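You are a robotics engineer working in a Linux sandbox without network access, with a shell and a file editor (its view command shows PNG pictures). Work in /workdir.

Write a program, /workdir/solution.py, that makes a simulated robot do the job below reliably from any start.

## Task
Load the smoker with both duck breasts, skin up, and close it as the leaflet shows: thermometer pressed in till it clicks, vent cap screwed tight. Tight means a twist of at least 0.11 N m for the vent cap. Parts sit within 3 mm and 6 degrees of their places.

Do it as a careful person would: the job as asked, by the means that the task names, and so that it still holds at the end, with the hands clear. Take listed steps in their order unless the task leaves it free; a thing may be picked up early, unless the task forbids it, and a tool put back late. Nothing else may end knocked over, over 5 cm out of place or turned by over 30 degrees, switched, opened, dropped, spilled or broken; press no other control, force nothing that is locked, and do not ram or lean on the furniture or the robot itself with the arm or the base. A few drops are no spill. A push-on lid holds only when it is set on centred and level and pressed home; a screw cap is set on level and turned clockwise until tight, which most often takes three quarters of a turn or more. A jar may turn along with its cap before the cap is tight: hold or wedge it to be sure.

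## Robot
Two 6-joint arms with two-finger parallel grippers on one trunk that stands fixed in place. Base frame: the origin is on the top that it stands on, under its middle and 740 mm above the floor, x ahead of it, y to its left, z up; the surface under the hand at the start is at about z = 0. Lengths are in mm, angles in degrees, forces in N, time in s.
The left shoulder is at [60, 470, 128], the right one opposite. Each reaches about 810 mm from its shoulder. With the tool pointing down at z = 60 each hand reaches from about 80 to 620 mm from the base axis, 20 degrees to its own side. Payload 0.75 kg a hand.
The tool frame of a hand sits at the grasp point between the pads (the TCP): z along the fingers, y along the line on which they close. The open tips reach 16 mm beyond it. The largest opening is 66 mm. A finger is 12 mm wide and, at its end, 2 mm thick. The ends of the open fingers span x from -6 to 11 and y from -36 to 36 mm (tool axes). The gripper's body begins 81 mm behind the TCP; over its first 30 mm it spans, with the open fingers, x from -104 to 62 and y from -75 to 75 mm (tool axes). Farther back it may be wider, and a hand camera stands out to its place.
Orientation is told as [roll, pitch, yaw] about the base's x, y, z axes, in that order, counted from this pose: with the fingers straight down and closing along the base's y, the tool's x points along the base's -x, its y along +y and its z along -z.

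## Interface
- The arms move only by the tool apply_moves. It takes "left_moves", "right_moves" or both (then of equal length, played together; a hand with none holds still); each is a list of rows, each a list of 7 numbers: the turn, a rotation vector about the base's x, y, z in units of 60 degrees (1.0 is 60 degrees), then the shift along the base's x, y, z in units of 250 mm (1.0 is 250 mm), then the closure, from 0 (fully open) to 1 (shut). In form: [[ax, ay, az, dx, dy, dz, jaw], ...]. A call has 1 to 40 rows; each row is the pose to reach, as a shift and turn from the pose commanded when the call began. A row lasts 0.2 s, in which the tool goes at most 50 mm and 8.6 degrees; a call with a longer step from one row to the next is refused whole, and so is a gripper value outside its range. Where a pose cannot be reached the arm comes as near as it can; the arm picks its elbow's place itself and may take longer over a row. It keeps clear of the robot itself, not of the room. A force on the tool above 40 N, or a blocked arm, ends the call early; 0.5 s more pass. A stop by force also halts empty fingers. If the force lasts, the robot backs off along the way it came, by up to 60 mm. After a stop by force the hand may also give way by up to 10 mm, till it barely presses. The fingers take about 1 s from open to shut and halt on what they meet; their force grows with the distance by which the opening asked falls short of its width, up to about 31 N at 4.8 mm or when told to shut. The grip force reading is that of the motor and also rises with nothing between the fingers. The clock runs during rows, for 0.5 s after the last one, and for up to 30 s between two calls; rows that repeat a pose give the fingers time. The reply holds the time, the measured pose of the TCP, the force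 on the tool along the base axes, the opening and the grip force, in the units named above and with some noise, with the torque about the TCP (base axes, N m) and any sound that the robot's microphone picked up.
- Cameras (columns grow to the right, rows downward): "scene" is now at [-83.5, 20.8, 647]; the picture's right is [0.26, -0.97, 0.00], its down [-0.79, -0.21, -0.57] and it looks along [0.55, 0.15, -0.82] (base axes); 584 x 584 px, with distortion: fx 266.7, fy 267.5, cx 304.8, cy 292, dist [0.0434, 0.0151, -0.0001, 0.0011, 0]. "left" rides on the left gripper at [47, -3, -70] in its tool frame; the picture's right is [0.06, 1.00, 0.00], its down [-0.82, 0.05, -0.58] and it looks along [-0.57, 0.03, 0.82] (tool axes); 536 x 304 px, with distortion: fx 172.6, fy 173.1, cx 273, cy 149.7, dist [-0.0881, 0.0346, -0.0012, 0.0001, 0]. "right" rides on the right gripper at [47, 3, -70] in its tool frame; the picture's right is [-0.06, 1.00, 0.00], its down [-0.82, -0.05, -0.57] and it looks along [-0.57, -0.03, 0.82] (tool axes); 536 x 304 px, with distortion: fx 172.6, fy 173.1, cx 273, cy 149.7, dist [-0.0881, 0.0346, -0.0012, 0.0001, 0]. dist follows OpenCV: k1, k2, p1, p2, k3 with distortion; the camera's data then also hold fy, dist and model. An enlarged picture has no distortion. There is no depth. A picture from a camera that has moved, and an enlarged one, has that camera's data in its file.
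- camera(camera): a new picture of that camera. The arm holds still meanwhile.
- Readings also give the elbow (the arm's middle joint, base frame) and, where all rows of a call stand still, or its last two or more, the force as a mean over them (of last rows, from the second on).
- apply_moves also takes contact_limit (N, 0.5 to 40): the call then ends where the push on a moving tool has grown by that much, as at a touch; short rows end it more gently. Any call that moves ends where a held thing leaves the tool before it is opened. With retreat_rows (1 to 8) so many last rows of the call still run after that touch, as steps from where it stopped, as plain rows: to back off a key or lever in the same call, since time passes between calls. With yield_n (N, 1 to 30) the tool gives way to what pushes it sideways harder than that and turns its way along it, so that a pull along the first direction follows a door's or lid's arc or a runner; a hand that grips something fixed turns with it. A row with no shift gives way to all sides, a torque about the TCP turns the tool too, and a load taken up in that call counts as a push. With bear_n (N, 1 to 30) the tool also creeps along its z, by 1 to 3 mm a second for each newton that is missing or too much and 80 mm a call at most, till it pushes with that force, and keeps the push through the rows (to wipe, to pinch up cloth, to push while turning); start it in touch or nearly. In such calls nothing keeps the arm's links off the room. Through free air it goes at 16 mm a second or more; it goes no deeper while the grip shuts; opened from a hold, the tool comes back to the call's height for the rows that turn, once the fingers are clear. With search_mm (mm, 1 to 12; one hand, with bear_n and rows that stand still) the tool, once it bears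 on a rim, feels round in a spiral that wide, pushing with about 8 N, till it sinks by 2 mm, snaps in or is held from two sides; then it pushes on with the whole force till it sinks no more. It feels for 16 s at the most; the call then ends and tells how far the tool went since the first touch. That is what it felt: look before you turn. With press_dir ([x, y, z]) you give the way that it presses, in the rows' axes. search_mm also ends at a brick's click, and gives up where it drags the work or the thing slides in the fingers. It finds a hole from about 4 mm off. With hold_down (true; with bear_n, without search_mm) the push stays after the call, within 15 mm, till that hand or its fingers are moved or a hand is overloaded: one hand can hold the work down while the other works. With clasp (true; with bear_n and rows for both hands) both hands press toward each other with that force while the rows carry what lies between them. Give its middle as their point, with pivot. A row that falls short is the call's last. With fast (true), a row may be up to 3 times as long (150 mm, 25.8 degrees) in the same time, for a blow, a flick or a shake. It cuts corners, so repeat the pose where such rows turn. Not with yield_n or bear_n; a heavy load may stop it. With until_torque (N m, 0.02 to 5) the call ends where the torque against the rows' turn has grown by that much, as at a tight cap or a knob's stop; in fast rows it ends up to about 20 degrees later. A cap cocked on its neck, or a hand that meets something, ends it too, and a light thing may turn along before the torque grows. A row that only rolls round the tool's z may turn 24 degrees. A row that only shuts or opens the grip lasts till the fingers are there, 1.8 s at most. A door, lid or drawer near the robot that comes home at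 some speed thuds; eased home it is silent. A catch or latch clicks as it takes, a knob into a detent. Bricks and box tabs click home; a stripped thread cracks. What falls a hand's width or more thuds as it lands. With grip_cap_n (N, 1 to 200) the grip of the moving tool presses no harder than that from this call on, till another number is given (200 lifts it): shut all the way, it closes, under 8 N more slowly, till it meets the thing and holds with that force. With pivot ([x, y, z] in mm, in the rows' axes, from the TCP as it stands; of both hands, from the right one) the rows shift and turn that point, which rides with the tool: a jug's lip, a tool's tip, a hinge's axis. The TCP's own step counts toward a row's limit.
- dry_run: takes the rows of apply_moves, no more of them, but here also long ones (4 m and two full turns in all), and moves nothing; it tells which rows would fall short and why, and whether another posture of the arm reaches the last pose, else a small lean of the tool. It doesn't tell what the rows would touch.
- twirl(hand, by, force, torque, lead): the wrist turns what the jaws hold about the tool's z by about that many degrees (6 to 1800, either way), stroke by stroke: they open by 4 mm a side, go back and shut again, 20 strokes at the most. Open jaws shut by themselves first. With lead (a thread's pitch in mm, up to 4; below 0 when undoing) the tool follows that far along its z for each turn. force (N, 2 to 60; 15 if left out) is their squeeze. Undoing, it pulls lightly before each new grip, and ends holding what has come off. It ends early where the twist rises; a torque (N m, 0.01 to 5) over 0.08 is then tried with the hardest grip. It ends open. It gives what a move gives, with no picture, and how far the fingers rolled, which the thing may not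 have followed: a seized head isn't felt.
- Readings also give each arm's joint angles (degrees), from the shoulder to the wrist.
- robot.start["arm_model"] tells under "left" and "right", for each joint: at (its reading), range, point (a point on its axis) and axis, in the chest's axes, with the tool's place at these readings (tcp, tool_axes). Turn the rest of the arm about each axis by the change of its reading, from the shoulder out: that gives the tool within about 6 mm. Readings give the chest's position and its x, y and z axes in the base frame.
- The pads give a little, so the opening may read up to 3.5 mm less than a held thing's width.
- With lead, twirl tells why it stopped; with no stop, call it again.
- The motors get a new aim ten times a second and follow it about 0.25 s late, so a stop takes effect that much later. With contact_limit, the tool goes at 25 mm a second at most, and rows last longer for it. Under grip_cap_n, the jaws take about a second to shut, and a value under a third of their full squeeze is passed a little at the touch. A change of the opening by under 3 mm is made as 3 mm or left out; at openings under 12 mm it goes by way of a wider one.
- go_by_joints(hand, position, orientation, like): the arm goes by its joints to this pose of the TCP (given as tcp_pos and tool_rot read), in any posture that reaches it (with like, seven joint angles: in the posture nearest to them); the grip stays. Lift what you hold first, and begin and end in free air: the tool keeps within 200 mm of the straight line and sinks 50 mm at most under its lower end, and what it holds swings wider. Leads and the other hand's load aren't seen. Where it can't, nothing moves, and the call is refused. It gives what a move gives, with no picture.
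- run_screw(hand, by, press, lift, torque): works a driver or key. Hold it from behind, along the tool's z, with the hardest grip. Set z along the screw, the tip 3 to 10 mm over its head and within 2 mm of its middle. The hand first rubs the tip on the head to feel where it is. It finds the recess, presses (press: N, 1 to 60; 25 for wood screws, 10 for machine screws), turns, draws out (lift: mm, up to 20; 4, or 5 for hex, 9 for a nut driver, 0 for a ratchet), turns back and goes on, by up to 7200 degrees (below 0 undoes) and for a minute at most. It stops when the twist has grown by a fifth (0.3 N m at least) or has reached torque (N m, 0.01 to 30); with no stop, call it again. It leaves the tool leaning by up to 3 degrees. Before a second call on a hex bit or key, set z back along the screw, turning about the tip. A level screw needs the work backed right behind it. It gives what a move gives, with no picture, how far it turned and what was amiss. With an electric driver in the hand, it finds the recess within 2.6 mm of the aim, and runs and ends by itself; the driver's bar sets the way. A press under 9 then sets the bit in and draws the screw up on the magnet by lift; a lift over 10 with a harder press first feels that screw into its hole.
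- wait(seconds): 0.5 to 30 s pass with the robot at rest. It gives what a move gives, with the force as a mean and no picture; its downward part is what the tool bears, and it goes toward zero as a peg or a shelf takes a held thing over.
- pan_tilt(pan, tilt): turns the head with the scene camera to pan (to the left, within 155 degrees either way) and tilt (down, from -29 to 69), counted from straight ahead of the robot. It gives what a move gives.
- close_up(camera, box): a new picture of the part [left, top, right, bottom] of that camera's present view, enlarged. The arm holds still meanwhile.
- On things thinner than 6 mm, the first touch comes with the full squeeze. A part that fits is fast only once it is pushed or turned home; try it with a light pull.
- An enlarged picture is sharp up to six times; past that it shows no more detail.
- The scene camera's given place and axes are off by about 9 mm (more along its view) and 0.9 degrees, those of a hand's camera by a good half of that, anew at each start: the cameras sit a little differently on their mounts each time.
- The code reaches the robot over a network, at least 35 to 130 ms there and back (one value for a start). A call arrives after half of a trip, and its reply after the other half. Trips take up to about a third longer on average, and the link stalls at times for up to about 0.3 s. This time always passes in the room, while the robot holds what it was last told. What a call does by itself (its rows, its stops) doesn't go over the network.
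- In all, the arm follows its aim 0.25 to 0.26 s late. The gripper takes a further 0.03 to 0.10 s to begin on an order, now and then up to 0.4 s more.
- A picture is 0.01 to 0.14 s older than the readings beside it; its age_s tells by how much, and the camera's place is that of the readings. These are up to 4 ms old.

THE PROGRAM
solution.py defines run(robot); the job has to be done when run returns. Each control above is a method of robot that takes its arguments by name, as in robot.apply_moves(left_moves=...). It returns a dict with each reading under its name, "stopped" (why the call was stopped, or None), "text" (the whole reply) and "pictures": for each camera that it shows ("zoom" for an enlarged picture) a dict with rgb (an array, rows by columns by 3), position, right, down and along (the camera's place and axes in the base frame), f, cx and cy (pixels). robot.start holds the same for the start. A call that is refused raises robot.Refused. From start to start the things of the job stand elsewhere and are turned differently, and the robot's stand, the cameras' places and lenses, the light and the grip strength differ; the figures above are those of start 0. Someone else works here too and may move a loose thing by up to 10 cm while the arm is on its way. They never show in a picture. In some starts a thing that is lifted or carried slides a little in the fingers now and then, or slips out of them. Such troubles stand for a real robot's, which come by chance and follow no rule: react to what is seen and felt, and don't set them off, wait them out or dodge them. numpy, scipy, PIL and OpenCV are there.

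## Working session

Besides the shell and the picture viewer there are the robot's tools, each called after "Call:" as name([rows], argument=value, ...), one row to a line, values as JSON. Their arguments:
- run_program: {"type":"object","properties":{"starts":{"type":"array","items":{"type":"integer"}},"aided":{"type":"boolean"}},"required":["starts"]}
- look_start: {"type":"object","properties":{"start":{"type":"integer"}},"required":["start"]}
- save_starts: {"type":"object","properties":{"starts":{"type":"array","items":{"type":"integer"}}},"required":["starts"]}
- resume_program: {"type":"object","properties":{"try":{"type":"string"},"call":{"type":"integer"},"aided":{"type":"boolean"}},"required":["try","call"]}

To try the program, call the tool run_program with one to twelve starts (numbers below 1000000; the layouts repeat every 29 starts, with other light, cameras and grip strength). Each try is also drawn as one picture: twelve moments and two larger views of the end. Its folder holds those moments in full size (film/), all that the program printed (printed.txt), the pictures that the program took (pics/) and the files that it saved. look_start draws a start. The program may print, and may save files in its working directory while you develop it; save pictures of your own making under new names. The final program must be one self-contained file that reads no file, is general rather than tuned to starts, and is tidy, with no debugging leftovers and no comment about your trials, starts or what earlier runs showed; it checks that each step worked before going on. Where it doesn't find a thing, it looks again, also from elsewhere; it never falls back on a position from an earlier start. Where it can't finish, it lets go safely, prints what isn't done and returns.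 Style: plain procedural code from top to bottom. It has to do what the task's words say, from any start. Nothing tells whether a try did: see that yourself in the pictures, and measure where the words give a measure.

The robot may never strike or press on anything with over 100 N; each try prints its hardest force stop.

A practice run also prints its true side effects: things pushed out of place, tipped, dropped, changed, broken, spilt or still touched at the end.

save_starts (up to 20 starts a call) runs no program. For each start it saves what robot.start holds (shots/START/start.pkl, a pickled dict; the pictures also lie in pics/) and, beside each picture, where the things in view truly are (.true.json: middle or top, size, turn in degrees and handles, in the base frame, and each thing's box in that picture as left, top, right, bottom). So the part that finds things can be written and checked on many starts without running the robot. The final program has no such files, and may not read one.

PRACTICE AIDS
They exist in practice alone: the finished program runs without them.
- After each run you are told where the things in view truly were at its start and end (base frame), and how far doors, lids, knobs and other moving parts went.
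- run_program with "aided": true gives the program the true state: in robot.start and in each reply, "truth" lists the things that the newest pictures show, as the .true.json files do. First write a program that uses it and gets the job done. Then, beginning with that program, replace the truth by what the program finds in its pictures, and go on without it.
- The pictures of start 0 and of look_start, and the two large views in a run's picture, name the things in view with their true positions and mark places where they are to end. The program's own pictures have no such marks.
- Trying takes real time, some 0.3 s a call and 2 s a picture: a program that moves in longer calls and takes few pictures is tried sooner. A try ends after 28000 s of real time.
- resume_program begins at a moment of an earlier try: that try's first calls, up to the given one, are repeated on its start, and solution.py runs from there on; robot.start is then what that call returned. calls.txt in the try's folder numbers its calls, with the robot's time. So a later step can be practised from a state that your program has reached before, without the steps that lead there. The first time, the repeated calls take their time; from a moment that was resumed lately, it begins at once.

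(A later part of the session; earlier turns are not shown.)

```bash
cd /workdir/dev; cat src/40_fit.py src/45_find.py
```

```text
# ---------------------------------------------------------------- fitting edges to pictures

FAR = 1e4


def project(picture, points):
    return points[..., :2] / np.maximum(points[..., 2:], 1) * picture['f'] + [picture['cx'], picture['cy']]


def gradients(picture):
    if 'gradients' not in picture:
        image = cv2.GaussianBlur(np.log(picture['rgb'].astype(np.float32) + 20), (0, 0), 0.9)
        picture['gradients'] = cv2.Sobel(image, -1, 1, 0, scale=1 / 8), cv2.Sobel(image, -1, 0, 1, scale=1 / 8)
    return picture['gradients']


def robot_mask(picture, camera, covers=()):
    """For each pixel, from which depth on the robot or these clouds of points fill it."""
    mask, lumps = np.full(picture['rgb'].shape[:2], FAR, np.float32), list(covers)
    view = inv(where(camera + ' camera'))
    for hand in HANDS:
        tool = where(hand)
        width = state['reply'][hand + '_width']
        lumps += [carry(tool, finger) for finger in fingers(width) + fingers(width, CARRIAGE)]
        if hand != camera:
            elbow, wrist, _ = links(hand, state['q'][hand])
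            bones = SHOULDER[hand] * [1, 1, 0], SHOULDER[hand], elbow[:3, 3], wrist[:3, 3], carry(tool, np.array([0, 0, -130]))
            lumps += [carry(tool, corners(solid)) for solid in GRIPPER]
            lumps += [np.vstack([a + BALL * r, b + BALL * r]) for a, b, r in zip(bones, bones[1:], (70, 45, 48, 48))]
    for points in sorted((carry(view, lump) for lump in lumps), key=lambda points: -points[:, 2].min()):
        ahead = points[points[:, 2] > 5]
        if len(ahead) > 2:
            cv2.fillConvexPoly(mask, cv2.convexHull(np.clip(project(picture, ahead), -2e4, 2e4).astype(np.int32)), points[:, 2].min())
    return cv2.erode(mask, np.ones((7, 7), np.uint8))


def edge_candidates(picture, pixels, normals, reach):
    """The strongest edges across each sample: their offsets in pixels and their weights."""
    steps = np.arange(-reach - 1, reach + 2)
    tangents = normals[:, ::-1] * [1, -1]
    gx = gy = 0
    for side in (-2, 0, 2):
        grid = ((pixels + side * tangents)[:, None] + steps[:, None] * normals[:, None]).astype(np.float32)
        gx, gy = (g + cv2.remap(image, grid, None, cv2.INTER_LINEAR) / 3 for g, image in zip((gx, gy), gradients(picture)))
    across, along = (norm(gx * v[:, :1, None] + gy * v[:, 1:, None], axis=2) / 1.73 for v in (normals, tangents))
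    a, b, c = across[:, :-2], across[:, 1:-1], across[:, 2:]
    strength = np.where((b > a) & (b >= c), np.maximum(b - 2 * along[:, 1:-1], 0), 0)
    offsets = steps[1:-1] + np.clip(0.5 * (a - c) / np.minimum(a - 2 * b + c, -1e-9), -0.5, 0.5)
    best = np.argsort(-strength, 1)[:, :8]
    strength = np.take_along_axis(strength, best, 1)
    return np.take_along_axis(offsets, best, 1), strength ** 2 / (strength ** 2 + 0.015 ** 2)


def guesses(slopes, offsets, weights, blur, start, count=600):
    """Likely pose changes, each grown from a few edges drawn at random."""
    random, rows = state['random'], np.arange(count)
    mean, cover = np.tile(-start, (count, 1)), np.tile(np.eye(6), (count, 1, 1))
    odds = weights.max(1) + 1e-6
    for _ in range(10):
        i = random.choice(len(slopes), count, p=odds / odds.sum())
        gain = np.einsum('hab,hb->ha', cover, slopes[i])
        variance = (gain * slopes[i]).sum(1) + blur ** 2
        miss = offsets[i] - (slopes[i] * mean).sum(1, keepdims=True)
        merit = np.log(weights[i] + 1e-9) - 0.5 * miss ** 2 / variance[:, None] + random.gumbel(size=miss.shape)
        k = merit.argmax(1)
        trust = (merit[rows, k] > -3.5) / variance
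        mean += gain * (miss[rows, k] * trust)[:, None]
        cover -= gain[:, :, None] * gain[:, None] * trust[:, None, None]
    some = slice(None, None, max(1, len(slopes) // 150))
    miss = offsets[some] - (mean @ slopes[some].T)[:, :, None]
    support = (weights[some] * np.exp(-0.5 * (miss / (1.5 * blur)) ** 2)).max(2).sum(1) * some.step
    return list(mean[np.argsort(((mean + start) ** 2).sum(1) - support)[:12]])


def polish(slopes, offsets, weights, blur, start, change):
    rows = np.arange(len(slopes))
    for _ in range(6):
        miss = offsets - (slopes @ change)[:, None]
        match = weights * np.exp(-0.5 * (miss / blur) ** 2)
        k = match.argmax(1)
        support = match[rows, k]
        pull = slopes.T * support / (2 * blur) ** 2
        precision = pull @ slopes + np.eye(6)
        change = change + np.linalg.solve(precision, pull @ miss[rows, k] - change - start)
    return support.sum() - ((change + start) ** 2).sum(), change, support, precision


def samples(picture, edges, solids, screens, T):
    """The edge samples of a thing at T (camera frame) that the picture shows: points, pixels and normals."""
    eye = inv(T)[:3, 3]
    points, along = outline(edges, eye)
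    seen = carry(T, points)
    pixels = project(picture, seen)
    size = np.array(picture['rgb'].shape[1::-1])
    ok = (seen[:, 2] > 20) & (pixels > 3).all(1) & (pixels < size - 4).all(1) & ~hidden(solids, eye, points)
    for other_solids, other in screens:
        ok &= ~hidden(other_solids, inv(other)[:3, 3], carry(inv(other), seen))
    if 'mask' in picture:
        ok[ok] = picture['mask'][pixels[ok, 1].astype(int), pixels[ok, 0].astype(int)] > seen[ok, 2]
    tangents = unit(project(picture, carry(T, points[ok] + 0.2 * along[ok])) - pixels[ok])
    return points[ok], pixels[ok], tangents[:, ::-1] * [-1, 1]


def fit(views, T, root, solids=(), screens=(), rounds=((True, 2.5), (True, 1.6), (False, 1.2), (False, 0.9))):
    """Fit a thing near T to views (picture, edges). Gives its change, that one's precision and each sample's support."""
    total, precision, support = np.zeros(6), np.eye(6), np.zeros(0)
    for wide, blur in rounds:
        now = T @ twist(root @ total)
        found = []
        for picture, edges in views:
            points, pixels, normals = samples(picture, edges, solids, screens, now)
            if len(points) >= 8:
                moved = [project(picture, carry(T @ twist(root @ (total + step)), points)) for step in np.eye(6) * 0.02]
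                slopes = ((np.array(moved) - pixels) * normals).sum(2).T / 0.02
                grain = np.hypot(1, 0.22 * picture['f'] / carry(now, points)[:, 2:])
                reach = int(min(60, 2.5 * norm(slopes, axis=1).mean() * wide + 5 * grain.mean()))
                offsets, weights = edge_candidates(picture, pixels, normals, reach)
                found.append((slopes / grain, offsets / grain, weights))
        if not found:
            return np.zeros(6), np.eye(6), np.zeros(0)
        data = [np.vstack(column) for column in zip(*found)]
        trials = [np.zeros(6)] + (guesses(*data, blur, total) if wide else [])
        _, change, support, precision = max((polish(*data, blur, total, trial) for trial in trials), key=lambda result: result[0])
        total = total + change
    return total, precision, support


def snap(camera, box=None):
    """A new picture without distortion, of the whole view or a part of it."""
    height, width = state['lens'][camera]['rgb'].shape[:2]
    box = np.clip(box if box is not None else [0, 0, width, height], 0, [width, height] * 2)
    picture = dict(state['robot'].close_up(camera=camera, box=[int(v) for v in box])['pictures']['zoom'])
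    if camera == 'scene':
        state['head'] = camera_pose(picture)
    return picture


def snap_around(camera, points, margin):
    """A picture that is enlarged round these points."""
    lens = state['lens'][camera]
    size = np.array(lens['rgb'].shape[1::-1])
    seen = carry(inv(where(camera + ' camera')), (points[:, None] + BALL * margin).reshape(-1, 3))
    pixels = np.clip(project(lens, seen), 0, size)
    low, high = pixels.min(0), pixels.max(0)
    half = size / 2 * np.clip(((high - low) / size).max(), 1 / 6, 1)
    middle = np.clip((low + high) / 2, half, size - half)
    return snap(camera, np.r_[middle - half, middle + half])


def screens_for(name, viewer):
    view = inv(where(viewer))
    return [(SOLIDS[kind_of(other)], view @ where(other)) for other in state['poses'] if other != name]


def measure(picture, camera, name):
    """Fit a part to a picture and believe the result if its edges are there. Gives None if it is out of sight."""
    viewer, kind = camera + ' camera', kind_of(name)
    if 'mask' not in picture:
        picture['mask'] = robot_mask(picture, camera)
    T, slope = relation(viewer, name)
    root = np.linalg.cholesky(slope @ state['cover'] @ slope.T + np.diag(FIT_NOISE ** 2))
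    change, precision, support = fit([(picture, EDGES[kind])], T, root, SOLIDS[kind], screens_for(name, viewer))
    if len(support) < 10:
        return None
    if support.mean() < 0.42 + 4 / len(support) or norm(change) > 5.5:
        return False if len(support) >= 30 else None
    learn(slope, root, change, precision)
    return True


def look(camera, *names):
    """Look at parts with a camera, and tell for each whether it is about where it was expected."""
    picture = snap_around(camera, np.vstack([carry(where(name), EDGES[kind_of(name)][::4, :3]) for name in names]), 18)
    answers = []
    for name in names:
        seen = measure(picture, camera, name)
        if seen is False:
            loosen(name, [4, 0.3, 4, 1, 9, 3] if holder(name) else [5, 5, 0, 0, 0, 3] if name == 'pan' else [5, 5, 3, 3, 3, 4])
            seen = measure(picture, camera, name)
        answers.append(seen)
    return answers


def measure_fingers(hand, views):
    T, slope = relation(hand + ' camera', hand)
    root = np.linalg.cholesky(slope @ state['cover'] @ slope.T + np.diag(FIT_NOISE ** 2) / 4)
    change, precision, support = fit(views, T, root, rounds=((True, 4), (True, 2.5), (True, 1.5), (False, 1.2), (False, 0.9)))
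    if support.mean() < 0.6:
        return False
    learn(slope, root, change, precision)
    return True


# ---------------------------------------------------------------- finding parts

CELL = 2.0
GRID = np.stack(np.meshgrid(np.arange(-40, 720, CELL), np.arange(-720, 800, CELL), indexing='ij'), -1)
BOARD = 9.0
ROBOT_PARTS = [(True, 0, 0, 50, 50, 0, 700, 0), *[(True, 50, y, r, r, 0, top, 0) for y in (-470, 470) for r, top in ((110, 180), (95, 280))]]
# Per kind: the height and the outline of its rim, the step of the search in yaw, its colour and that one's weight.
RIMS = {'pan': (93, frame(119, 81.5, 0), 3, 'grey', 0.1), 'lid': (10, frame(120, 82.5, 0), 3, 'green', 1.0),
        'tray': (12, frame(112, 74.3, 0), 3, 'grey', 0.1), 'rack': (24, EDGES['rack'][:128], 3, 'grey', 0.0),
        'duck': (14, oval(27.5, 0, 64, b=61, power=2.3), 9, 'light', 0.6), 'cup': (15, oval(26.7, 0), 180, 'grey', 0.1),
        'puck': (19, oval(23.4, 0), 180, 'yellow', 0.6), 'cap': (16, oval(15.8, 0), 180, 'yellow', 0.6),
        'thermometer': (30, oval(22, 0), 180, 'white', 1.0), 'holder': (34, oval(13, 0), 180, 'light', 0.5)}
MARKS = {'lid': ('red', oval(6.5, 17, 8, GROMMET)), 'thermometer': ('grey', line((0, 0, 3), (0, 0, 50), 10)), 'cup': ('grey', oval(14, 5, 8)),
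         'puck': ('yellow', oval(14, 19, 12)), 'cap': ('yellow', oval(13, 12, 12))}
LEANS = {'cup': 14, 'puck': 18, 'cap': 26}
FALLEN_SLACK = np.array([9.0, 9.0, 12.0, 7.0, 7.0, 4.0])


def survey():
    """Enlarged pictures of the whole table from the head."""
    lens = state['lens']['scene']
    ends = np.array([(x, y, z) for x, z in ((-10, 0), (620, 70)) for y in (-680, 780)])
    pixels = np.clip(project(lens, carry(inv(where('scene camera')), ends)), 0, lens['rgb'].shape[1::-1])
    size = 0.75 * lens['f']
    starts = [np.linspace(low, high - size, int((high - low) / (0.85 * size)) + 1) for low, high in zip(pixels.min(0), pixels.max(0))]
    return [snap('scene', [x, y, x + size, y + size]) for y in starts[1] for x in starts[0]]


def shade(image, colour):
    """How much of a colour there is in log colours."""
    r, g, b = np.moveaxis(image, -1, 0)
    ramps = {'grey': (0.25 - np.ptp(image, axis=-1)) / 0.15, 'green': (g - np.maximum(r, b) - 0.1) / 0.12,
             'yellow': (np.minimum(r, g) - b - 0.28) / 0.25, 'blue': (b - np.maximum(r, g) - 0.1) / 0.1, 'red': (r - g - 0.3) / 0.3}
    return np.clip(ramps[colour], 0, 1) if colour in ramps else g if colour == 'light' else image.min(-1)


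def mosaic(pictures, camera, seen, covers=()):
    """The pictures' log colours at a grid of points (camera frame), and where neither the robot nor the covers are in the way."""
    total, weight = np.zeros(seen.shape, np.float32), np.zeros(seen.shape[:2], np.float32)
    for picture in pictures:
        mask = robot_mask(picture, camera, covers)
        x, y = cv2.split(project(picture, seen).astype(np.float32))
        share = np.clip(np.minimum(np.minimum(x, mask.shape[1] - 1 - x), np.minimum(y, mask.shape[0] - 1 - y)), 0, 40)
        share *= (seen[..., 2] > 40) & (cv2.remap(mask, x, y, cv2.INTER_NEAREST) == FAR)
        image = cv2.remap(np.log(cv2.blur(picture['rgb'], (3, 3)).astype(np.float32) + 20), x, y, cv2.INTER_LINEAR)
        both = (share > 0) & (weight > 0)
        if both.sum() > 100:
            image += np.median(total[both] / weight[both, None] - image[both], 0)
        total += image * share[..., None]
        weight += share
    return total / np.maximum(weight, 1e-6)[..., None], weight > 0


def plan_view(pictures, camera, z, covers=()):
    """The pictures laid on the level z, and where they show neither the robot, the towel nor the covers."""
    seen = carry(inv(where(camera + ' camera')), np.dstack([GRID, np.full(GRID.shape[:2], z)]))
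    image, known = mosaic(pictures, camera, seen, covers)
    towel = cv2.morphologyEx((shade(image, 'blue') > 0.5).astype(np.uint8), cv2.MORPH_OPEN, np.ones((3, 3), np.uint8))
    return image, known & (cv2.morphologyEx(towel, cv2.MORPH_CLOSE, np.ones((9, 9), np.uint8)) == 0)


def edge_field(image, known, former=None):
    """The edges' directions as doubled angles, each as long as its edge is clear. Those of a former image are left out."""
    def slopes_of(layers):
        return cv2.Sobel(layers, -1, 0, 1, scale=1 / 8) + 1j * cv2.Sobel(layers, -1, 1, 0, scale=1 / 8)

    slopes = slopes_of(image)
    field = (slopes ** 2).mean(2) * cv2.erode(known.astype(np.uint8), np.ones((3, 3), np.uint8))
    if former is not None:
        field *= norm(slopes_of(image - former), axis=2) > 0.55 * norm(slopes, axis=2)
    return (np.dstack([field.real, field.imag]) / (abs(field) + 0.035 ** 2)[..., None]).astype(np.float32)


def sweep(kind, image, known):
    """The likeliest places of a kind's rim in a plan view: (score, x and y, yaw)."""
    _, rim, yaw_step, colour, emphasis = RIMS[kind]
    tint = shade(image, colour)
    layers = np.dstack([edge_field(image, known), np.where(known, tint, np.median(tint[known]))]).astype(np.float32)
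    stride = 2 if yaw_step < 180 else 1
    layers, grid = cv2.GaussianBlur(layers, (0, 0), 0.6 * stride)[::stride, ::stride], GRID[::stride, ::stride]
    half = int((norm(rim[:, :2], axis=1).max() + 16) / CELL / stride)
    layers = cv2.copyMakeBorder(layers, *[half] * 4, cv2.BORDER_REPLICATE)
    best, yaws = np.full(grid.shape[:2], -9.0), np.zeros(grid.shape[:2])
    for yaw in range(0, 180, yaw_step):
        cells = np.round(carry(turn(z=yaw), rim[:, :3])[:, :2] / CELL / stride).astype(np.int32) + half
        across = -(carry(turn(z=yaw), rim[:, 3:6]) @ [1, 1j, 0]) ** 2
        stencil = np.zeros((2 * half + 1, 2 * half + 1, 3), np.float32)
        np.add.at(stencil, tuple(cells.T), np.c_[across.real, across.imag, 0 * across.real] / len(rim))
        inside = cv2.fillConvexPoly(np.zeros(stencil.shape[:2], np.uint8), cv2.convexHull(cells[:, ::-1].copy()), 1)
        around = cv2.dilate(inside, np.ones((3, 3), np.uint8), iterations=6 // stride) - inside
        depth = cv2.distanceTransform(inside, cv2.DIST_L2, 3)
        stencil[..., 2] = emphasis * (depth / depth.sum() - around / around.sum())
        score = cv2.matchTemplate(layers, stencil, cv2.TM_CCORR)
        best, yaws = np.maximum(best, score), np.where(score > best, yaw, yaws)
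    best[distance(ROBOT_PARTS, np.c_[grid.reshape(-1, 2), np.ones(best.size)]).reshape(best.shape) < 5] = -9
    places = []
    for _ in range(5):
        i = np.unravel_index(best.argmax(), best.shape)
        places.append((best[i], grid[i], yaws[i]))
        best[norm(grid - grid[i], axis=2) < 25] = -9
    return places


def attitudes(kind, yaw):
    """The ways in which a part may lie on a level top, with its rim's middle on the z axis: (pose, that middle's height)."""
    middle = 44.4 if kind == 'thermometer' else RIMS[kind][0]
    ways = [(turn(z=yaw + flip), middle) for flip in (0, 180)[:1 + (kind == 'lid')]]
    if kind in LEANS:
        ways += [(turn(z=azimuth) @ turn(y=LEANS[kind]), middle) for azimuth in range(0, 360, 72)]
    if kind == 'thermometer':
        ways += [(turn(y=180), 5.3)] + [(turn(z=azimuth) @ turn(y=61), 21.8) for azimuth in range(0, 360, 30)]
    return [(way @ shift(z=-middle), height) for way, height in ways]


def slack(kind):
    """How little is known of a part's pose where it was first seen."""
    lean = {'pan': 0.15, 'lid': 2.5, 'tray': 2, 'rack': 2, 'duck': 4, 'holder': 0.5}.get(kind, 7)
    return np.array([5, 5, 4, lean, lean, 4 * (RIMS[kind][2] < 180) + 0.1])


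def off_centre(picture, point):
    """By how many pixels a point (camera frame) lies outside a picture."""
    half = np.array(picture['rgb'].shape[1::-1]) / 2
    return (abs(project(picture, point) - half) - half).max()


def best_pose(name, pictures, camera, starts, spread):
    """Fit a part from each of these starts (bonus, pose). Gives the best fit's worth and pose."""
    kind, view, results = kind_of(name), inv(where(camera + ' camera')), [(-np.inf, 0.0, None)]
    screens = screens_for(name, camera + ' camera')
    for picture in pictures:
        picture['mask'] = robot_mask(picture, camera)
    for bonus, T in starts:
        nearest = sorted(pictures, key=lambda picture: off_centre(picture, carry(view @ T, middle_of(kind))))
        change, _, support = fit([(picture, EDGES[kind]) for picture in nearest[:4 if RIMS[kind][2] < 9 else 1]], view @ T, np.diag(spread),
                                 SOLIDS[kind], screens, ((True, 2.2), (True, 1.5), (False, 1.0)))
        worth = (support.sum() - 0.5 * change @ change) / (len(support) + 12) - 0.08 * (T[2, 2] < 0.99)
        T = T @ twist(spread * change)
        if kind in MARKS:
            marks = carry(view @ T, MARKS[kind][1][:, :3])
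            picture = min(pictures, key=lambda picture: off_centre(picture, marks.mean(0)))
            colours = cv2.remap(picture['rgb'], project(picture, marks)[None].astype(np.float32), None, cv2.INTER_LINEAR)
            worth -= 0.25 * (1 - shade(np.log(colours + 20.0), MARKS[kind][0]).mean())
        results.append((worth + bonus, worth, T))
    return max(results, key=lambda result: result[0])[1:]


def covers_for(names, camera):
    """Clouds of points on these known things, which are not to be mistaken for others."""
    eye = where(camera + ' camera')
    clouds = [carry(where(name), outline(EDGES[kind_of(name)], (inv(where(name)) @ eye)[:3, 3])[0]) for name in names if name in state['poses']]
    fixtures = [state['fixtures'][name] for name in names if name in state['fixtures']]
    return clouds + [carry(T, np.vstack([corners(solid) for solid in solids])) for solids, T in fixtures]


def along_sight(camera, point, z):
    """The point at the height z that a camera sees in line with this one."""
    eye = where(camera + ' camera')[:3, 3]
    return eye + (point - eye) * (z - eye[2]) / (point[2] - eye[2])


def detect(name, pictures, camera, covered, level=BOARD / 2, middle=(0, 0), radius=2000):
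    """The worth and the pose of the best match for a part that stands on a level top, in pictures from one place."""
    kind = kind_of(name)
    z = RIMS[kind][0] + level
    image, known = plan_view(pictures, camera, z, covers_for([other for other in covered if other != name], camera))
    known &= norm(GRID - middle[:2], axis=2) < radius
    places = sweep(kind, image, known) if known.sum() > 200 else []
    starts = [(0.3 * score, shift(*along_sight(camera, np.r_[place, z], level + height)) @ way)
              for score, place, yaw in places if score > 0.6 * places[0][0] for way, height in attitudes(kind, yaw)]
    return best_pose(name, pictures, camera, starts, slack(kind) + [0, 0, 0, 1, 1, 0])


def facing(direction):
    """The least turn that takes the z axis to this direction."""
    x, y, z = direction
    return turn(*unit(np.array([-y, x, 0])) * np.degrees(np.arctan2(np.hypot(x, y), z)))


def tumbles(kind):
    """All the turns that a part may have after a fall."""
    step, steepest = (20, 90 if kind == 'puck' else 180) if kind in ROUND else (11, 45)
    leans = [turn(tilt * np.cos(azimuth), tilt * np.sin(azimuth)) for tilt in range(0, steepest + 1, step)
             for azimuth in np.linspace(0, 2 * np.pi, int(360 * np.sin(np.radians(tilt)) / step) + 1, endpoint=False)]
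    return [lean @ turn(z=yaw) for lean in leans for yaw in np.arange(0, 180, 180 if kind in ROUND else 650 / size_of(kind))]


def hunt(name, pictures, camera, point, radius, former=None):
    """The worth and the pose of the best match for a part that fell near a point, however it lies."""
    kind, eye = kind_of(name), where(camera + ' camera')
    ray, cell = carry(inv(eye), point), 1 + size_of(kind) / 45
    view, half = eye @ facing(ray), int((radius + size_of(kind)) / cell)
    steps = np.arange(-2 * half, 2 * half + 1) * cell / 2
    seen = carry(facing(ray), np.dstack([*np.meshgrid(steps, steps), np.full((len(steps), len(steps)), norm(ray))]))
    field = edge_field(*mosaic(pictures, camera, seen), former and mosaic(former, camera, seen)[0])
    field = cv2.GaussianBlur(field, (0, 0), 1.3)[::2, ::2]
    lens, matches = dict(rgb=field, f=norm(ray) / cell, cx=half, cy=half), []
    for way, level in itertools.product(tumbles(kind), (0, 32, 64, 96) if off_pan(point) < radius else (0, 32)):
        way = way @ shift(*-middle_of(kind))
        height = level + BOARD / 2 - carry(way, EDGES[kind][:, :3])[:, 2].min()
        T = inv(view) @ shift(*along_sight(camera, point, height)) @ way
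        _, pixels, normals = samples(lens, EDGES[kind][::1 + len(EDGES[kind]) // 200], SOLIDS[kind], (), T)
        if len(pixels) > 10 and height < 150:
            cells, across = np.round(pixels).astype(int), (normals @ [1j, 1]) ** 2
            corner = cells.min(0)
            stencil = np.zeros((*np.ptp(cells, axis=0)[::-1] + 1, 2), np.float32)
            np.add.at(stencil, tuple((cells - corner).T[::-1]), np.c_[across.real, across.imag])
            _, score, _, place = cv2.minMaxLoc(cv2.matchTemplate(field, stencil, cv2.TM_CCORR))
            T = view @ facing(np.r_[place - corner, lens['f']]) @ T
            middle = carry(T, middle_of(kind))
            matches.append((score / (len(pixels) + 20), shift(*along_sight(camera, middle, height) - middle) @ T))
    starts = []
    for score, T in sorted(matches, key=lambda match: -match[0]):
        if len(starts) < 12 and all(sum(apart(T, other)) > 25 for _, other in starts):
            starts.append((score, T))
    starts += [(score, T @ turn(z=180)) for score, T in starts if kind == 'lid']
    return best_pose(name, pictures, camera, starts, FALLEN_SLACK)


def map_table(pictures):
    """Note where the table is seen and where it is bare, and the leaflet, which leans back from its foot."""
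    image, known = plan_view(pictures, 'scene', 0)
    warmth = cv2.blur(image[..., 0] - image[..., 1], (3, 3))
    state['seen'], state['bare'] = known, known & (warmth > 0.5 * np.median(warmth[known & (GRID[..., 0] < 200)]))
    image, known = plan_view(pictures, 'scene', 0, covers_for(['pan'], 'scene'))
    white, far = shade(image, 'white') * (shade(image, 'grey') > 0), known & (GRID[..., 0] > 580)
    _, labels = cv2.connectedComponents((known & (white > np.percentile(white[far], 90) - 0.25)).astype(np.uint8))
    cells = GRID[labels == np.bincount(labels[far & (labels > 0)]).argmax()]
    foot = np.percentile(cells[:, 0], 1)
    ends = np.percentile(cells[cells[:, 0] < foot + 40, 1], [0, 100])
    steps = [block(45, max(np.ptp(ends) / 2, 210) + 5, z, z + 92, x=40 + z / 3) for z in (0, 92, 184)]
    state['fixtures']['leaflet'] = steps, shift(foot, ends.mean())
```

```bash
cd /workdir/dev; cat src/50_move.py src/60_plan.py
```

```text
# ---------------------------------------------------------------- moving
# A joint rests short of its command by its sag and, against its last motion, by its friction.

STIFFNESS = np.array([60.0, 165.0, 420.0, 40.0, 115.0, 10.0])
SAG = np.array([0, -1.08, -0.42, -0.5, -0.25, 0])
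FRICTION = np.array([0.2, 0.56, 0.48, 0.2, 0.28, 0.22])
SMALLEST_STEP = np.array([0.05, 0.06, 0.06, 0.1, 0.1, 0.1])


def anchor(hand, T):
    """Go to a pose nearby by the joints, after which the commanded pose is known exactly."""
    R = T @ DOWN
    angles = np.degrees([np.arctan2(R[2, 1], R[2, 2]), np.arcsin(-R[2, 0]), np.arctan2(R[1, 0], R[0, 0])])
    note_reply(state['robot'].go_by_joints(hand=hand, position=T[:3, 3].tolist(), orientation=angles.tolist(),
                                           like=state['reply'][hand + '_joint angles']))
    state['drive'][hand].update(command=joints(hand, T), sense=np.zeros(6), bias=np.zeros(6))


def note_reply(reply):
    state['reply'] = reply
    state['heard'] += [sound for sound in ('click', 'snap', 'crack') if sound in reply['text'].partition('heard:')[2].partition('\n')[0]]
    for hand in HANDS:
        note_joints(hand, joints(hand, read_pose(reply, hand)))


def levers(hand, q, point=(0, 0, 0)):
    """How a point of the tool moves with each joint, in m per radian."""
    points = [carry(links(hand, q + change)[2], np.array(point, float)) for change in np.eye(7, 6, -1) * 0.1]
    return (np.array(points[1:]) - points[0]) / 1000 / np.radians(0.1)


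def give(hand, q, force, point=(0, 0, 0)):
    """By how much the command has to lead the joints for the tool to push with this force."""
    return np.degrees(levers(hand, q, point) @ force / STIFFNESS)


def lag(hand, q, sense):
    elbow, wrist, tool = links(hand, q)
    outward = np.array([np.cos(np.radians(q[0])), np.sin(np.radians(q[0])), 0]) / 300
    e, w, t = ((T[:3, 3] - SHOULDER[hand]) @ outward for T in (elbow, wrist, tool))
    weight = np.cross(tool[:3, 2], [0, 0, -1])
    loads = np.array([0, 0.425 * e + 0.4 * w + 0.225 * t, 0.67 * w + 0.375 * t - 1.04 * e, weight @ wrist[:3, 2], weight @ wrist[:3, 1], 0])
    drive = state['drive'][hand]
    rest = SAG * loads + sense * (FRICTION + [0, 0.48, 0, 0, 0, 0] * abs(loads)) * drive['rub'] + drive['bias']
    return rest + (give(hand, q, [0, 0, drive['weight']]) if drive['weight'] else 0)


def send(hand, aims, step=40.0, **options):
    """Command these joint angles in turn, in rows of at most so many mm. Tells whether all rows were played.

    A stretched arm goes slowly, since its motors' torques read as large forces.
    """
    drive, rows = state['drive'][hand], []
    for a, b in zip([drive['command']] + aims, aims):
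        pace = max((min(a[2], b[2]) - ELBOW_BEND) ** 2 / 450, 0.8)
        for count in itertools.count(int(abs(b - a)[1:3].max() / pace) + 1):
            between = [a + (b - a) * i / count for i in range(count + 1)]
            tools = [links(hand, q)[2] for q in between]
            if all((np.array(apart(A, B)) <= [step, 8.2]).all() for A, B in zip(tools, tools[1:])):
                break
        rows += between[1:]
    while rows:
        origin, moves = links(hand, drive['command'])[2], []
        while rows and len(moves) < 40 and apart(origin, links(hand, rows[0])[2])[1] < 160:
            drive['command'] = rows.pop(0)
            T = links(hand, drive['command'])[2]
            moves.append(np.r_[untwist(T @ inv(origin))[3:] / 60, (T - origin)[:3, 3] / 250, drive['jaw']].tolist())
        note_reply(state['robot'].apply_moves(**{hand + '_moves': moves}, **options))
        if state['reply']['stopped']:
            drive.update(command=state['q'][hand].copy(), sense=np.zeros(6), bias=np.zeros(6))
            drive['emptied'] |= 'left the tool' in state['reply']['stopped']
            return False
        if 'out of reach' in state['reply']['text']:
            drive['command'] = state['q'][hand] + lag(hand, state['q'][hand], drive['sense'])
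            return False
    return True


def reading_for(hand, T):
    """The joint readings at which the tool is truly at T."""
    q = joints(hand, shift(*-state['errors'][SLOT[hand]][17:]) @ T)
    return q - joint_errors(hand, q, state['errors'])


def move(hand, path, step=40.0, free=True, **options):
    """Take the tool through these true poses. In free air the joints' lag is learnt on the way."""
    drive, begun = state['drive'][hand], state['q'][hand]
    aims, last, aim, sense = [], begun, drive['command'], drive['sense']
    drive['bias'] *= np.exp(-abs(reading_for(hand, path[-1]) - begun).max() / 60)
    for T in path:
        q = reading_for(hand, T)
        going = abs(q - last) > SMALLEST_STEP
        turning = going & (np.sign(q - last) != sense)
        sense = np.where(going, np.sign(q - last), sense)
        lead = lag(hand, q, sense)
        if len(path) > 1 and not aims and turning.any():
            aims.append(np.where(turning, last + lead, aim))
        aim, last = np.where(going, q + lead, aim), np.where(going, q, last)
        aims.append(aim)
    drive['sense'] = sense
    done = send(hand, aims, step, **options)
    if done and free:
        miss = np.clip(last - state['q'][hand], -0.5, 0.5) * (last != begun)
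        drive['bias'] = np.clip(drive['bias'] + 0.35 * miss, -0.8, 0.8)
        drive['rub'] = np.clip(drive['rub'] + 0.06 * miss * sense / FRICTION, 0.7, 1.4)
    return done


def straight(A, B, spacing=12.0):
    """Poses along the straight way from A to B."""
    change = untwist(inv(A) @ B)
    count = int(max(norm(change[:3]) / spacing, norm(change[3:]) / 6)) + 1
    return [A @ twist(change * i / count) for i in range(1, count + 1)]


def glide(hand, T, **options):
    return move(hand, straight(where(hand), T), **options)


def align(hand, T, near, level=0.8, point=(0, 0, 0)):
    """Bring a point of the tool (tool frame) to its place at the pose T, sparing the coarse wrist joints."""
    point = np.array(point, float)
    for _ in range(7):
        now = where(hand)
        miss = carry(T, point) - carry(now, point)
        turned = apart(now, T)[1] > level
        if not turned and norm(miss * [1, 1, 0.5]) < near:
            return True
        q = joints(hand, now)
        q[:3] += np.degrees(np.linalg.solve(levers(hand, q, point)[:3].T, miss / 1000))
        if not glide(hand, T if turned or norm(miss) > 5 else links(hand, q)[2]):
            return False
    return norm((carry(T, point) - carry(where(hand), point)) * [1, 1, 0.5]) < 2 * near


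def set_jaw(hand, width, **options):
    drive = state['drive'][hand]
    drive['jaw'] = float(np.clip(1 - width / 66, 0, 1))
    send(hand, [drive['command']] * 2, **options)
    return state['reply'][hand + '_width']


# ---------------------------------------------------------------- planning

BULK = {**SOLIDS, 'rack': [block(3, 22, 46, 56), block(101.5, 65.5, 0, 25.5)]}
# Per kind: the height of the fingertips on the part, its width there and the squeeze.
GRIPS = {'cup': (7.5, 56, 20), 'puck': (11.2, 46.8, 20), 'tray': (6, 17.8, 200), 'rack': (36, 11.4, 200), 'duck': (3, 55, 6),
         'lid': (14, 37, 200), 'cap': (4, 31.6, 20), 'thermometer': (37, 44, 200)}
GRIPS_FROM_BELOW = {'cup': (10, 56, 20), 'cap': (11, 31.6, 20), 'thermometer': (24, 4.9, 200)}
SEATS = {'cup': ('pan', 0, 4), 'puck': ('pan', 0, 9.2), 'tray': ('pan', 0, 30.4), 'rack': ('pan', 0, 33.8), 'duck': ('pan', 50, 62),
         'lid': ('pan', 0, 87.5), 'cap': ('lid', VENT, 15.5), 'thermometer': ('lid', GROMMET, -15.5)}


def gripper_cloud(width):
    """Points on the gripper, each with the room that it needs."""
    points = []
    for solid in GRIPPER:
        ends = corners(solid)
        points += [line(a, b, int(norm(a - b) / 14) + 1)[:, :3] for a, b in itertools.combinations(ends, 2) if (a != b).sum() == 1] + [ends]
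    for finger in fingers(width):
        points += [line(finger[i], finger[j], 7)[:, :3] for i, j in ((2, 4), (3, 5), (4, 6), (5, 7), (0, 8), (1, 9), (6, 10))] + [finger]
    points = np.vstack(points)
    return np.c_[points, np.interp(points[:, 2], [-80, -30, 8], [7, 3, 0])]


def clearance(hand, cloud, poses, ignored=(), extra=()):
    """The least room that a cloud of points on a hand has to spare at these poses."""
    points = np.vstack([carry(T, cloud[:, :3]) for T in poses])
    least = np.minimum(points[:, 2], distance(ROBOT_PARTS, points))
    things = [(BULK[kind_of(name)], where(name)) for name in state['poses'] if name not in ignored]
    for other in HANDS:
        if other != hand and load_of(other):
            jaws = [block(12, 6, -60, 16, y=side * (state['reply'][other + '_width'] / 2 + 6)) for side in (1, -1)]
            things.append((GRIPPER + jaws, where(other)))
    for solids, T in [*things, *state['fixtures'].values(), *extra]:
        least = np.minimum(least, distance(solids, carry(inv(T), points)))
    return (least - np.tile(cloud[:, 3], len(poses))).min()


def strain(hand, T, reserve=3):
    """A cost for the arm's posture at T; endless where it can't be taken with this much in reserve."""
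    span = norm(wrist_of(hand, T))
    if not 170 < span < 600 - 2 * reserve:
        return np.inf
    q = joints(hand, T) - state['errors'][SLOT[hand][:6]]
    spare = np.minimum(q - [-143, -103, 12, -123, 9, -169], [143, 70, 175, 123, 125, 169] - q)
    return np.inf if spare.min() < reserve else (np.maximum(18 - spare, 0) ** 2).sum() / 100 + (max(span - 560, 0) / 18) ** 2 + abs(q[5]) / 200


def grasp_pose(kind, azimuth, lean, roll=0.0, from_below=False):
    """The tool's pose in the part's frame. The rack's round handle goes deep between the pads."""
    T = turn(z=azimuth) @ turn(x=roll) @ turn(y=lean) @ DOWN @ shift(0 if kind == 'cap' else -2, 0, -1 if kind == 'rack' else -10)
    tips = -GRIPS_FROM_BELOW[kind][0] if from_below else GRIPS[kind][0]
    height = tips + 15.3 if kind == 'rack' else tips - carry(T, FINGER[:2])[:, 2].min()
    return turn(x=180 * from_below) @ shift(z=height) @ T


def grasps(kind, from_below=False):
    """The ways to take a part, each with a cost."""
    azimuths = (-90, 90) if kind in ('duck', 'rack') else range(0, 360, 15)
    rolls = (0, -10, 10, -20, 20, -30, 30) if kind == 'rack' else (0,)
    return [(grasp_pose(kind, azimuth, lean, roll, from_below), (np.hypot(lean, roll) / 18) ** 2)
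            for azimuth in azimuths for lean in range(-48, 49, 8) for roll in rolls]


def grip_of(name, grasp):
    """The width of a part in a grasp, the squeeze, and how far the jaws open to take it and to leave it."""
    _, width, squeeze = (GRIPS_FROM_BELOW if grasp[2, 2] > 0 and name in GRIPS_FROM_BELOW else GRIPS)[kind_of(name)]
    if kind_of(name) == 'duck':
        return width, squeeze, 66 if holder(name) or off_pan(where(name)[:3, 3]) > 0 else 62, 61
    return width, squeeze, min(width + 24, 66), width + 10


def seats(name):
    """The poses, in the frame of the part that carries it, at which a part counts as being in its place."""
    kind = kind_of(name)
    _, x, z = SEATS[kind]
    sides = [x]
    if kind == 'duck':
        taken = [(inv(where('pan')) @ where(other))[0, 3] for other in state['fitted'] if kind_of(other) == 'duck' and other != name]
        sides = [side for side in (x, -x) if all(side * other < 0 for other in taken)]
    return [shift(side, 0, z) @ turn(z=yaw) for side in sides for yaw in range(0, 360, 15 if kind in ROUND else 180)]


def off_pan(points):
    """How far the nearest of some points is from the pan, as seen from above."""
    return distance([block(120, 82.5, -1e4, 1e4)], carry(inv(where('pan')), np.atleast_2d(points))).min()


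def hover_height(name, T):
    """How far a part has to be lifted from the pose T to pass over the pan."""
    top, least = {'cap': (112, 30), 'thermometer': (112, 50)}.get(name, (94, 30))
    points = np.vstack([carry(T, EDGES[kind_of(name)][::4, :3]), T[:3, 3]])
    lowest = points[:, 2].min()
    return max(top + 8 - lowest, 20) if off_pan(points) < 3 and lowest < top + 50 else least


def blame(hand, T):
    """A cost for a pose of a hand that is like one at which it has failed."""
    return sum(6 for other, pose in state['failures'] if other == hand and (np.array(apart(pose, T)) < [25, 20]).all())


def best_way(name, source, hands, choices, targets):
    """The cheapest free way (cost, hand, grasp, target's number) to put a part at one of the targets.

    The part is taken at the pose source; without one it is in the hand already.
    """
    ways, known, held = [], {}, source is None
    lift, hovers = 0 if held else hover_height(name, source), [hover_height(name, target) for target, _ in targets]
    for hand, (grasp, effort) in itertools.product(hands, choices):
        if not held:
            T = source @ grasp
            effort += max(strain(hand, pose) for pose in (T, shift(z=lift) @ T, T @ shift(z=-45)))
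            effort += (tilt_of(T @ DOWN) / 30) ** 2 + blame(hand, T)
        for number, (target, extra) in enumerate(targets if effort < np.inf else ()):
            key = hand, (np.round(target @ grasp, 1) + 0.0).tobytes()
            if key not in known:
                known[key] = max(strain(hand, shift(z=z) @ target @ grasp, 0 if held else 3) for z in (0, hovers[number]))
                known[key] += blame(hand, target @ grasp)
            if known[key] + extra < np.inf:
                ways.append((effort + known[key] + extra, hand, grasp, number))
    wide, narrow = (gripper_cloud(width) for width in grip_of(name, choices[0][0])[2:])
    for cost, hand, grasp, number in sorted(ways, key=lambda way: way[0]):
        checks = [(narrow, [shift(z=z) @ targets[number][0] @ grasp for z in (0, 15, 30, 50)], [])]
        if not held:
            T = source @ grasp
            checks.append((wide, [T @ shift(z=-z) for z in (0, 20, 45)] + [shift(z=30) @ T], [(BULK[kind_of(name)], source)]))
        for cloud, poses, extra in checks:
            key = (np.round(poses[0], 1) + 0.0).tobytes(), len(extra)
            if key not in known:
                known[key] = clearance(hand, cloud, poses, [name], extra)
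            if known[key] < (-2 if held else -0.5) - 0.6 * min(state['setbacks'], 5):
                break
        else:
            return cost, hand, grasp, number
    return np.inf, None, None, None


def seat_targets(name):
    """The part's seats in the base frame. The lid's cost what its cap and its thermometer will."""
    targets = []
    for seat in seats(name):
        T, cost = where(SEATS[kind_of(name)][0]) @ seat, 0
        if name == 'lid':
            cost = min(strain(hand, T @ shift(VENT, 0, 30) @ turn(z=azimuth) @ DOWN) for hand in HANDS for azimuth in range(0, 360, 90))
            cost += carry(T, np.array([VENT, 0, 0]))[0] / 200
        targets.append((T, cost))
    return targets


def resting_places(name, inverted):
    """Free places on the table, those between the hands first: for each, the poses in which a part can lie there."""
    kind = kind_of(name)
    lying = shift(z=21.8) @ turn(y=61) @ shift(z=-44.4) if kind == 'thermometer' else np.eye(4)
    lying = shift(z=EDGES[kind][:, 2].max()) @ turn(x=180) if inverted else lying
    yaws = (0,) if kind in ('cup', 'puck', 'cap') else range(0, 360 if kind in ('lid', 'thermometer') else 180, 30)
    body = carry(lying, EDGES[kind][::5, :3])
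    body[:, :2] += unit(body[:, :2]) * (abs(EDGES[kind][:, 6]).max() + 10)
    for x, y in sorted(itertools.product(range(110, 500, 30), range(-420, 421, 30)), key=lambda place: 0.6 * place[0] + abs(place[1])):
        poses = []
        for T in (shift(x, y) @ turn(z=yaw) for yaw in yaws):
            points = carry(T, body)
            cells = tuple(np.clip((points[:, :2] - GRID[0, 0]) / CELL, 0, np.array(GRID.shape[:2]) - 1).astype(int).T)
            bare = state['bare'][cells].mean() > 0.95
            if bare or (kind in ('lid', 'tray', 'rack') and state['seen'][cells].all()):
                if clearance(holder(name), np.c_[points[:, :2], np.full((len(points), 2), [14.1, 0])], [np.eye(4)], [name]) > 14:
                    poses.append(shift(z=0 if bare else BOARD) @ T @ lying)
        if poses:
            yield poses


def meeting_places():
    """Poses in the air at which a hand offers a part's top to the other."""
    for x, z in ((260, 260), (300, 310), (220, 220)):
        yield [shift(x, 0, z) @ turn(z=azimuth) @ turn(y=tilt) for azimuth in (-90, 90) for tilt in (80, 95)]


def plan(name, aside=False):
    """The next leg of a part's way: (hand, grasp, goal, pose). The goal is its 'seat', the 'table' or the other 'hand'."""
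    kind, giver, targets = kind_of(name), holder(name), seat_targets(name)
    inverted = kind in GRIPS_FROM_BELOW and (state['poses'][name][2, 2] > 0 if giver else tilt_of(where(name)) > 125)
    meeting = inverted and not aside
    source, hands = (None, [giver]) if giver else (where(name), HANDS)
    choices = [(inv(state['poses'][name]), 0)] if giver else grasps(kind, inverted)
    cost, hand, grasp, number = (np.inf,) * 4 if inverted or aside else best_way(name, source, hands, choices, targets)
    best = cost, (hand, grasp, 'seat', seats(name)[number]) if cost < np.inf else None
    for count, poses in enumerate(meeting_places() if meeting else resting_places(name, inverted)):
        if best[0] < 12 + 4 * count or count > 40:
            break
        stops = []
        for T in poses:
            takers = [HANDS[int(T[1, 2] < 0)]] if meeting else HANDS
            onward = min(best_way(name, T, takers, grasps(kind), targets)[0], 50 if aside else np.inf)
            stops += [(T @ turn(z=spin), onward + 6) for spin in range(0, 360, 15 if kind in ROUND else 360) if onward < np.inf]
        cost, hand, grasp, number = best_way(name, source, hands, choices, stops)
        if cost < best[0]:
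            best = cost, (hand, grasp, 'hand' if meeting else 'table', stops[number][0])
    return best[1]


def within_reach(hand, T, span=596.0):
    """T, drawn toward the shoulder as far as the arm needs it."""
    wrist = wrist_of(hand, T)
    radius = norm(wrist[:2])
    allowed = np.clip(radius, 120, np.sqrt(span ** 2 - wrist[2] ** 2))
    return shift(*wrist[:2] * (allowed / radius - 1)) @ T


def travel(hand, goal):
    """Take the tool, with what it holds, to a pose in free air by a way that touches nothing."""
    start, goal = where(hand), within_reach(hand, goal)
    held = load_of(hand)
    cloud = gripper_cloud(state['reply'][hand + '_width'])[::2]
    for name in held:
        points = carry(inv(start) @ where(name), EDGES[kind_of(name)][::3, :3])
        cloud = np.vstack([cloud, np.c_[points, np.zeros(len(points))]])
    needed = min(15, clearance(hand, cloud, [start, goal], held) - 2)
    routes = []
    for height, bow in itertools.product((0, 130, 160, 190, 230, 290), (0, 0.5, 1)):
        A, B = (within_reach(hand, shift(z=max(height - T[2, 3], 0)) @ T, max(norm(wrist_of(hand, T)), 565)) for T in (start, goal))
        qa, qb = joints(hand, A), joints(hand, B)
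        count = int(max(apart(A, B)[0] / 32, abs(qb - qa).max() / 6)) + 2
        route = straight(start, A, 25) if apart(start, A)[0] > 1 else []
        for s in np.arange(1, count + 1) / count:
            s = s - np.sin(2 * np.pi * s) / 16
            T = links(hand, qa + (qb - qa) * s)[2]
            T[:3, 3] = (A + (B - A) * s)[:3, 3]
            T[0, 3] += bow * np.sin(np.pi * s) * (320 - T[0, 3])
            route.append(within_reach(hand, T, max(norm(wrist_of(hand, A)), norm(wrist_of(hand, B)), 565)))
        route += straight(B, goal, 25) if apart(B, goal)[0] > 1 else []
        routes.append((min(clearance(hand, cloud, route[1:-1] or route, held), needed), route))
        if routes[-1][0] >= needed:
            break
    return move(hand, max(routes, key=lambda entry: entry[0])[1], step=48)


def park(hand):
    """Send an empty hand to its waiting place."""
    if not load_of(hand) and apart(where(hand), WAITING[hand])[0] > 50:
        travel(hand, WAITING[hand])
        anchor(hand, WAITING[hand])


def make_room(hand):
    park(HANDS[hand == 'left'])
```

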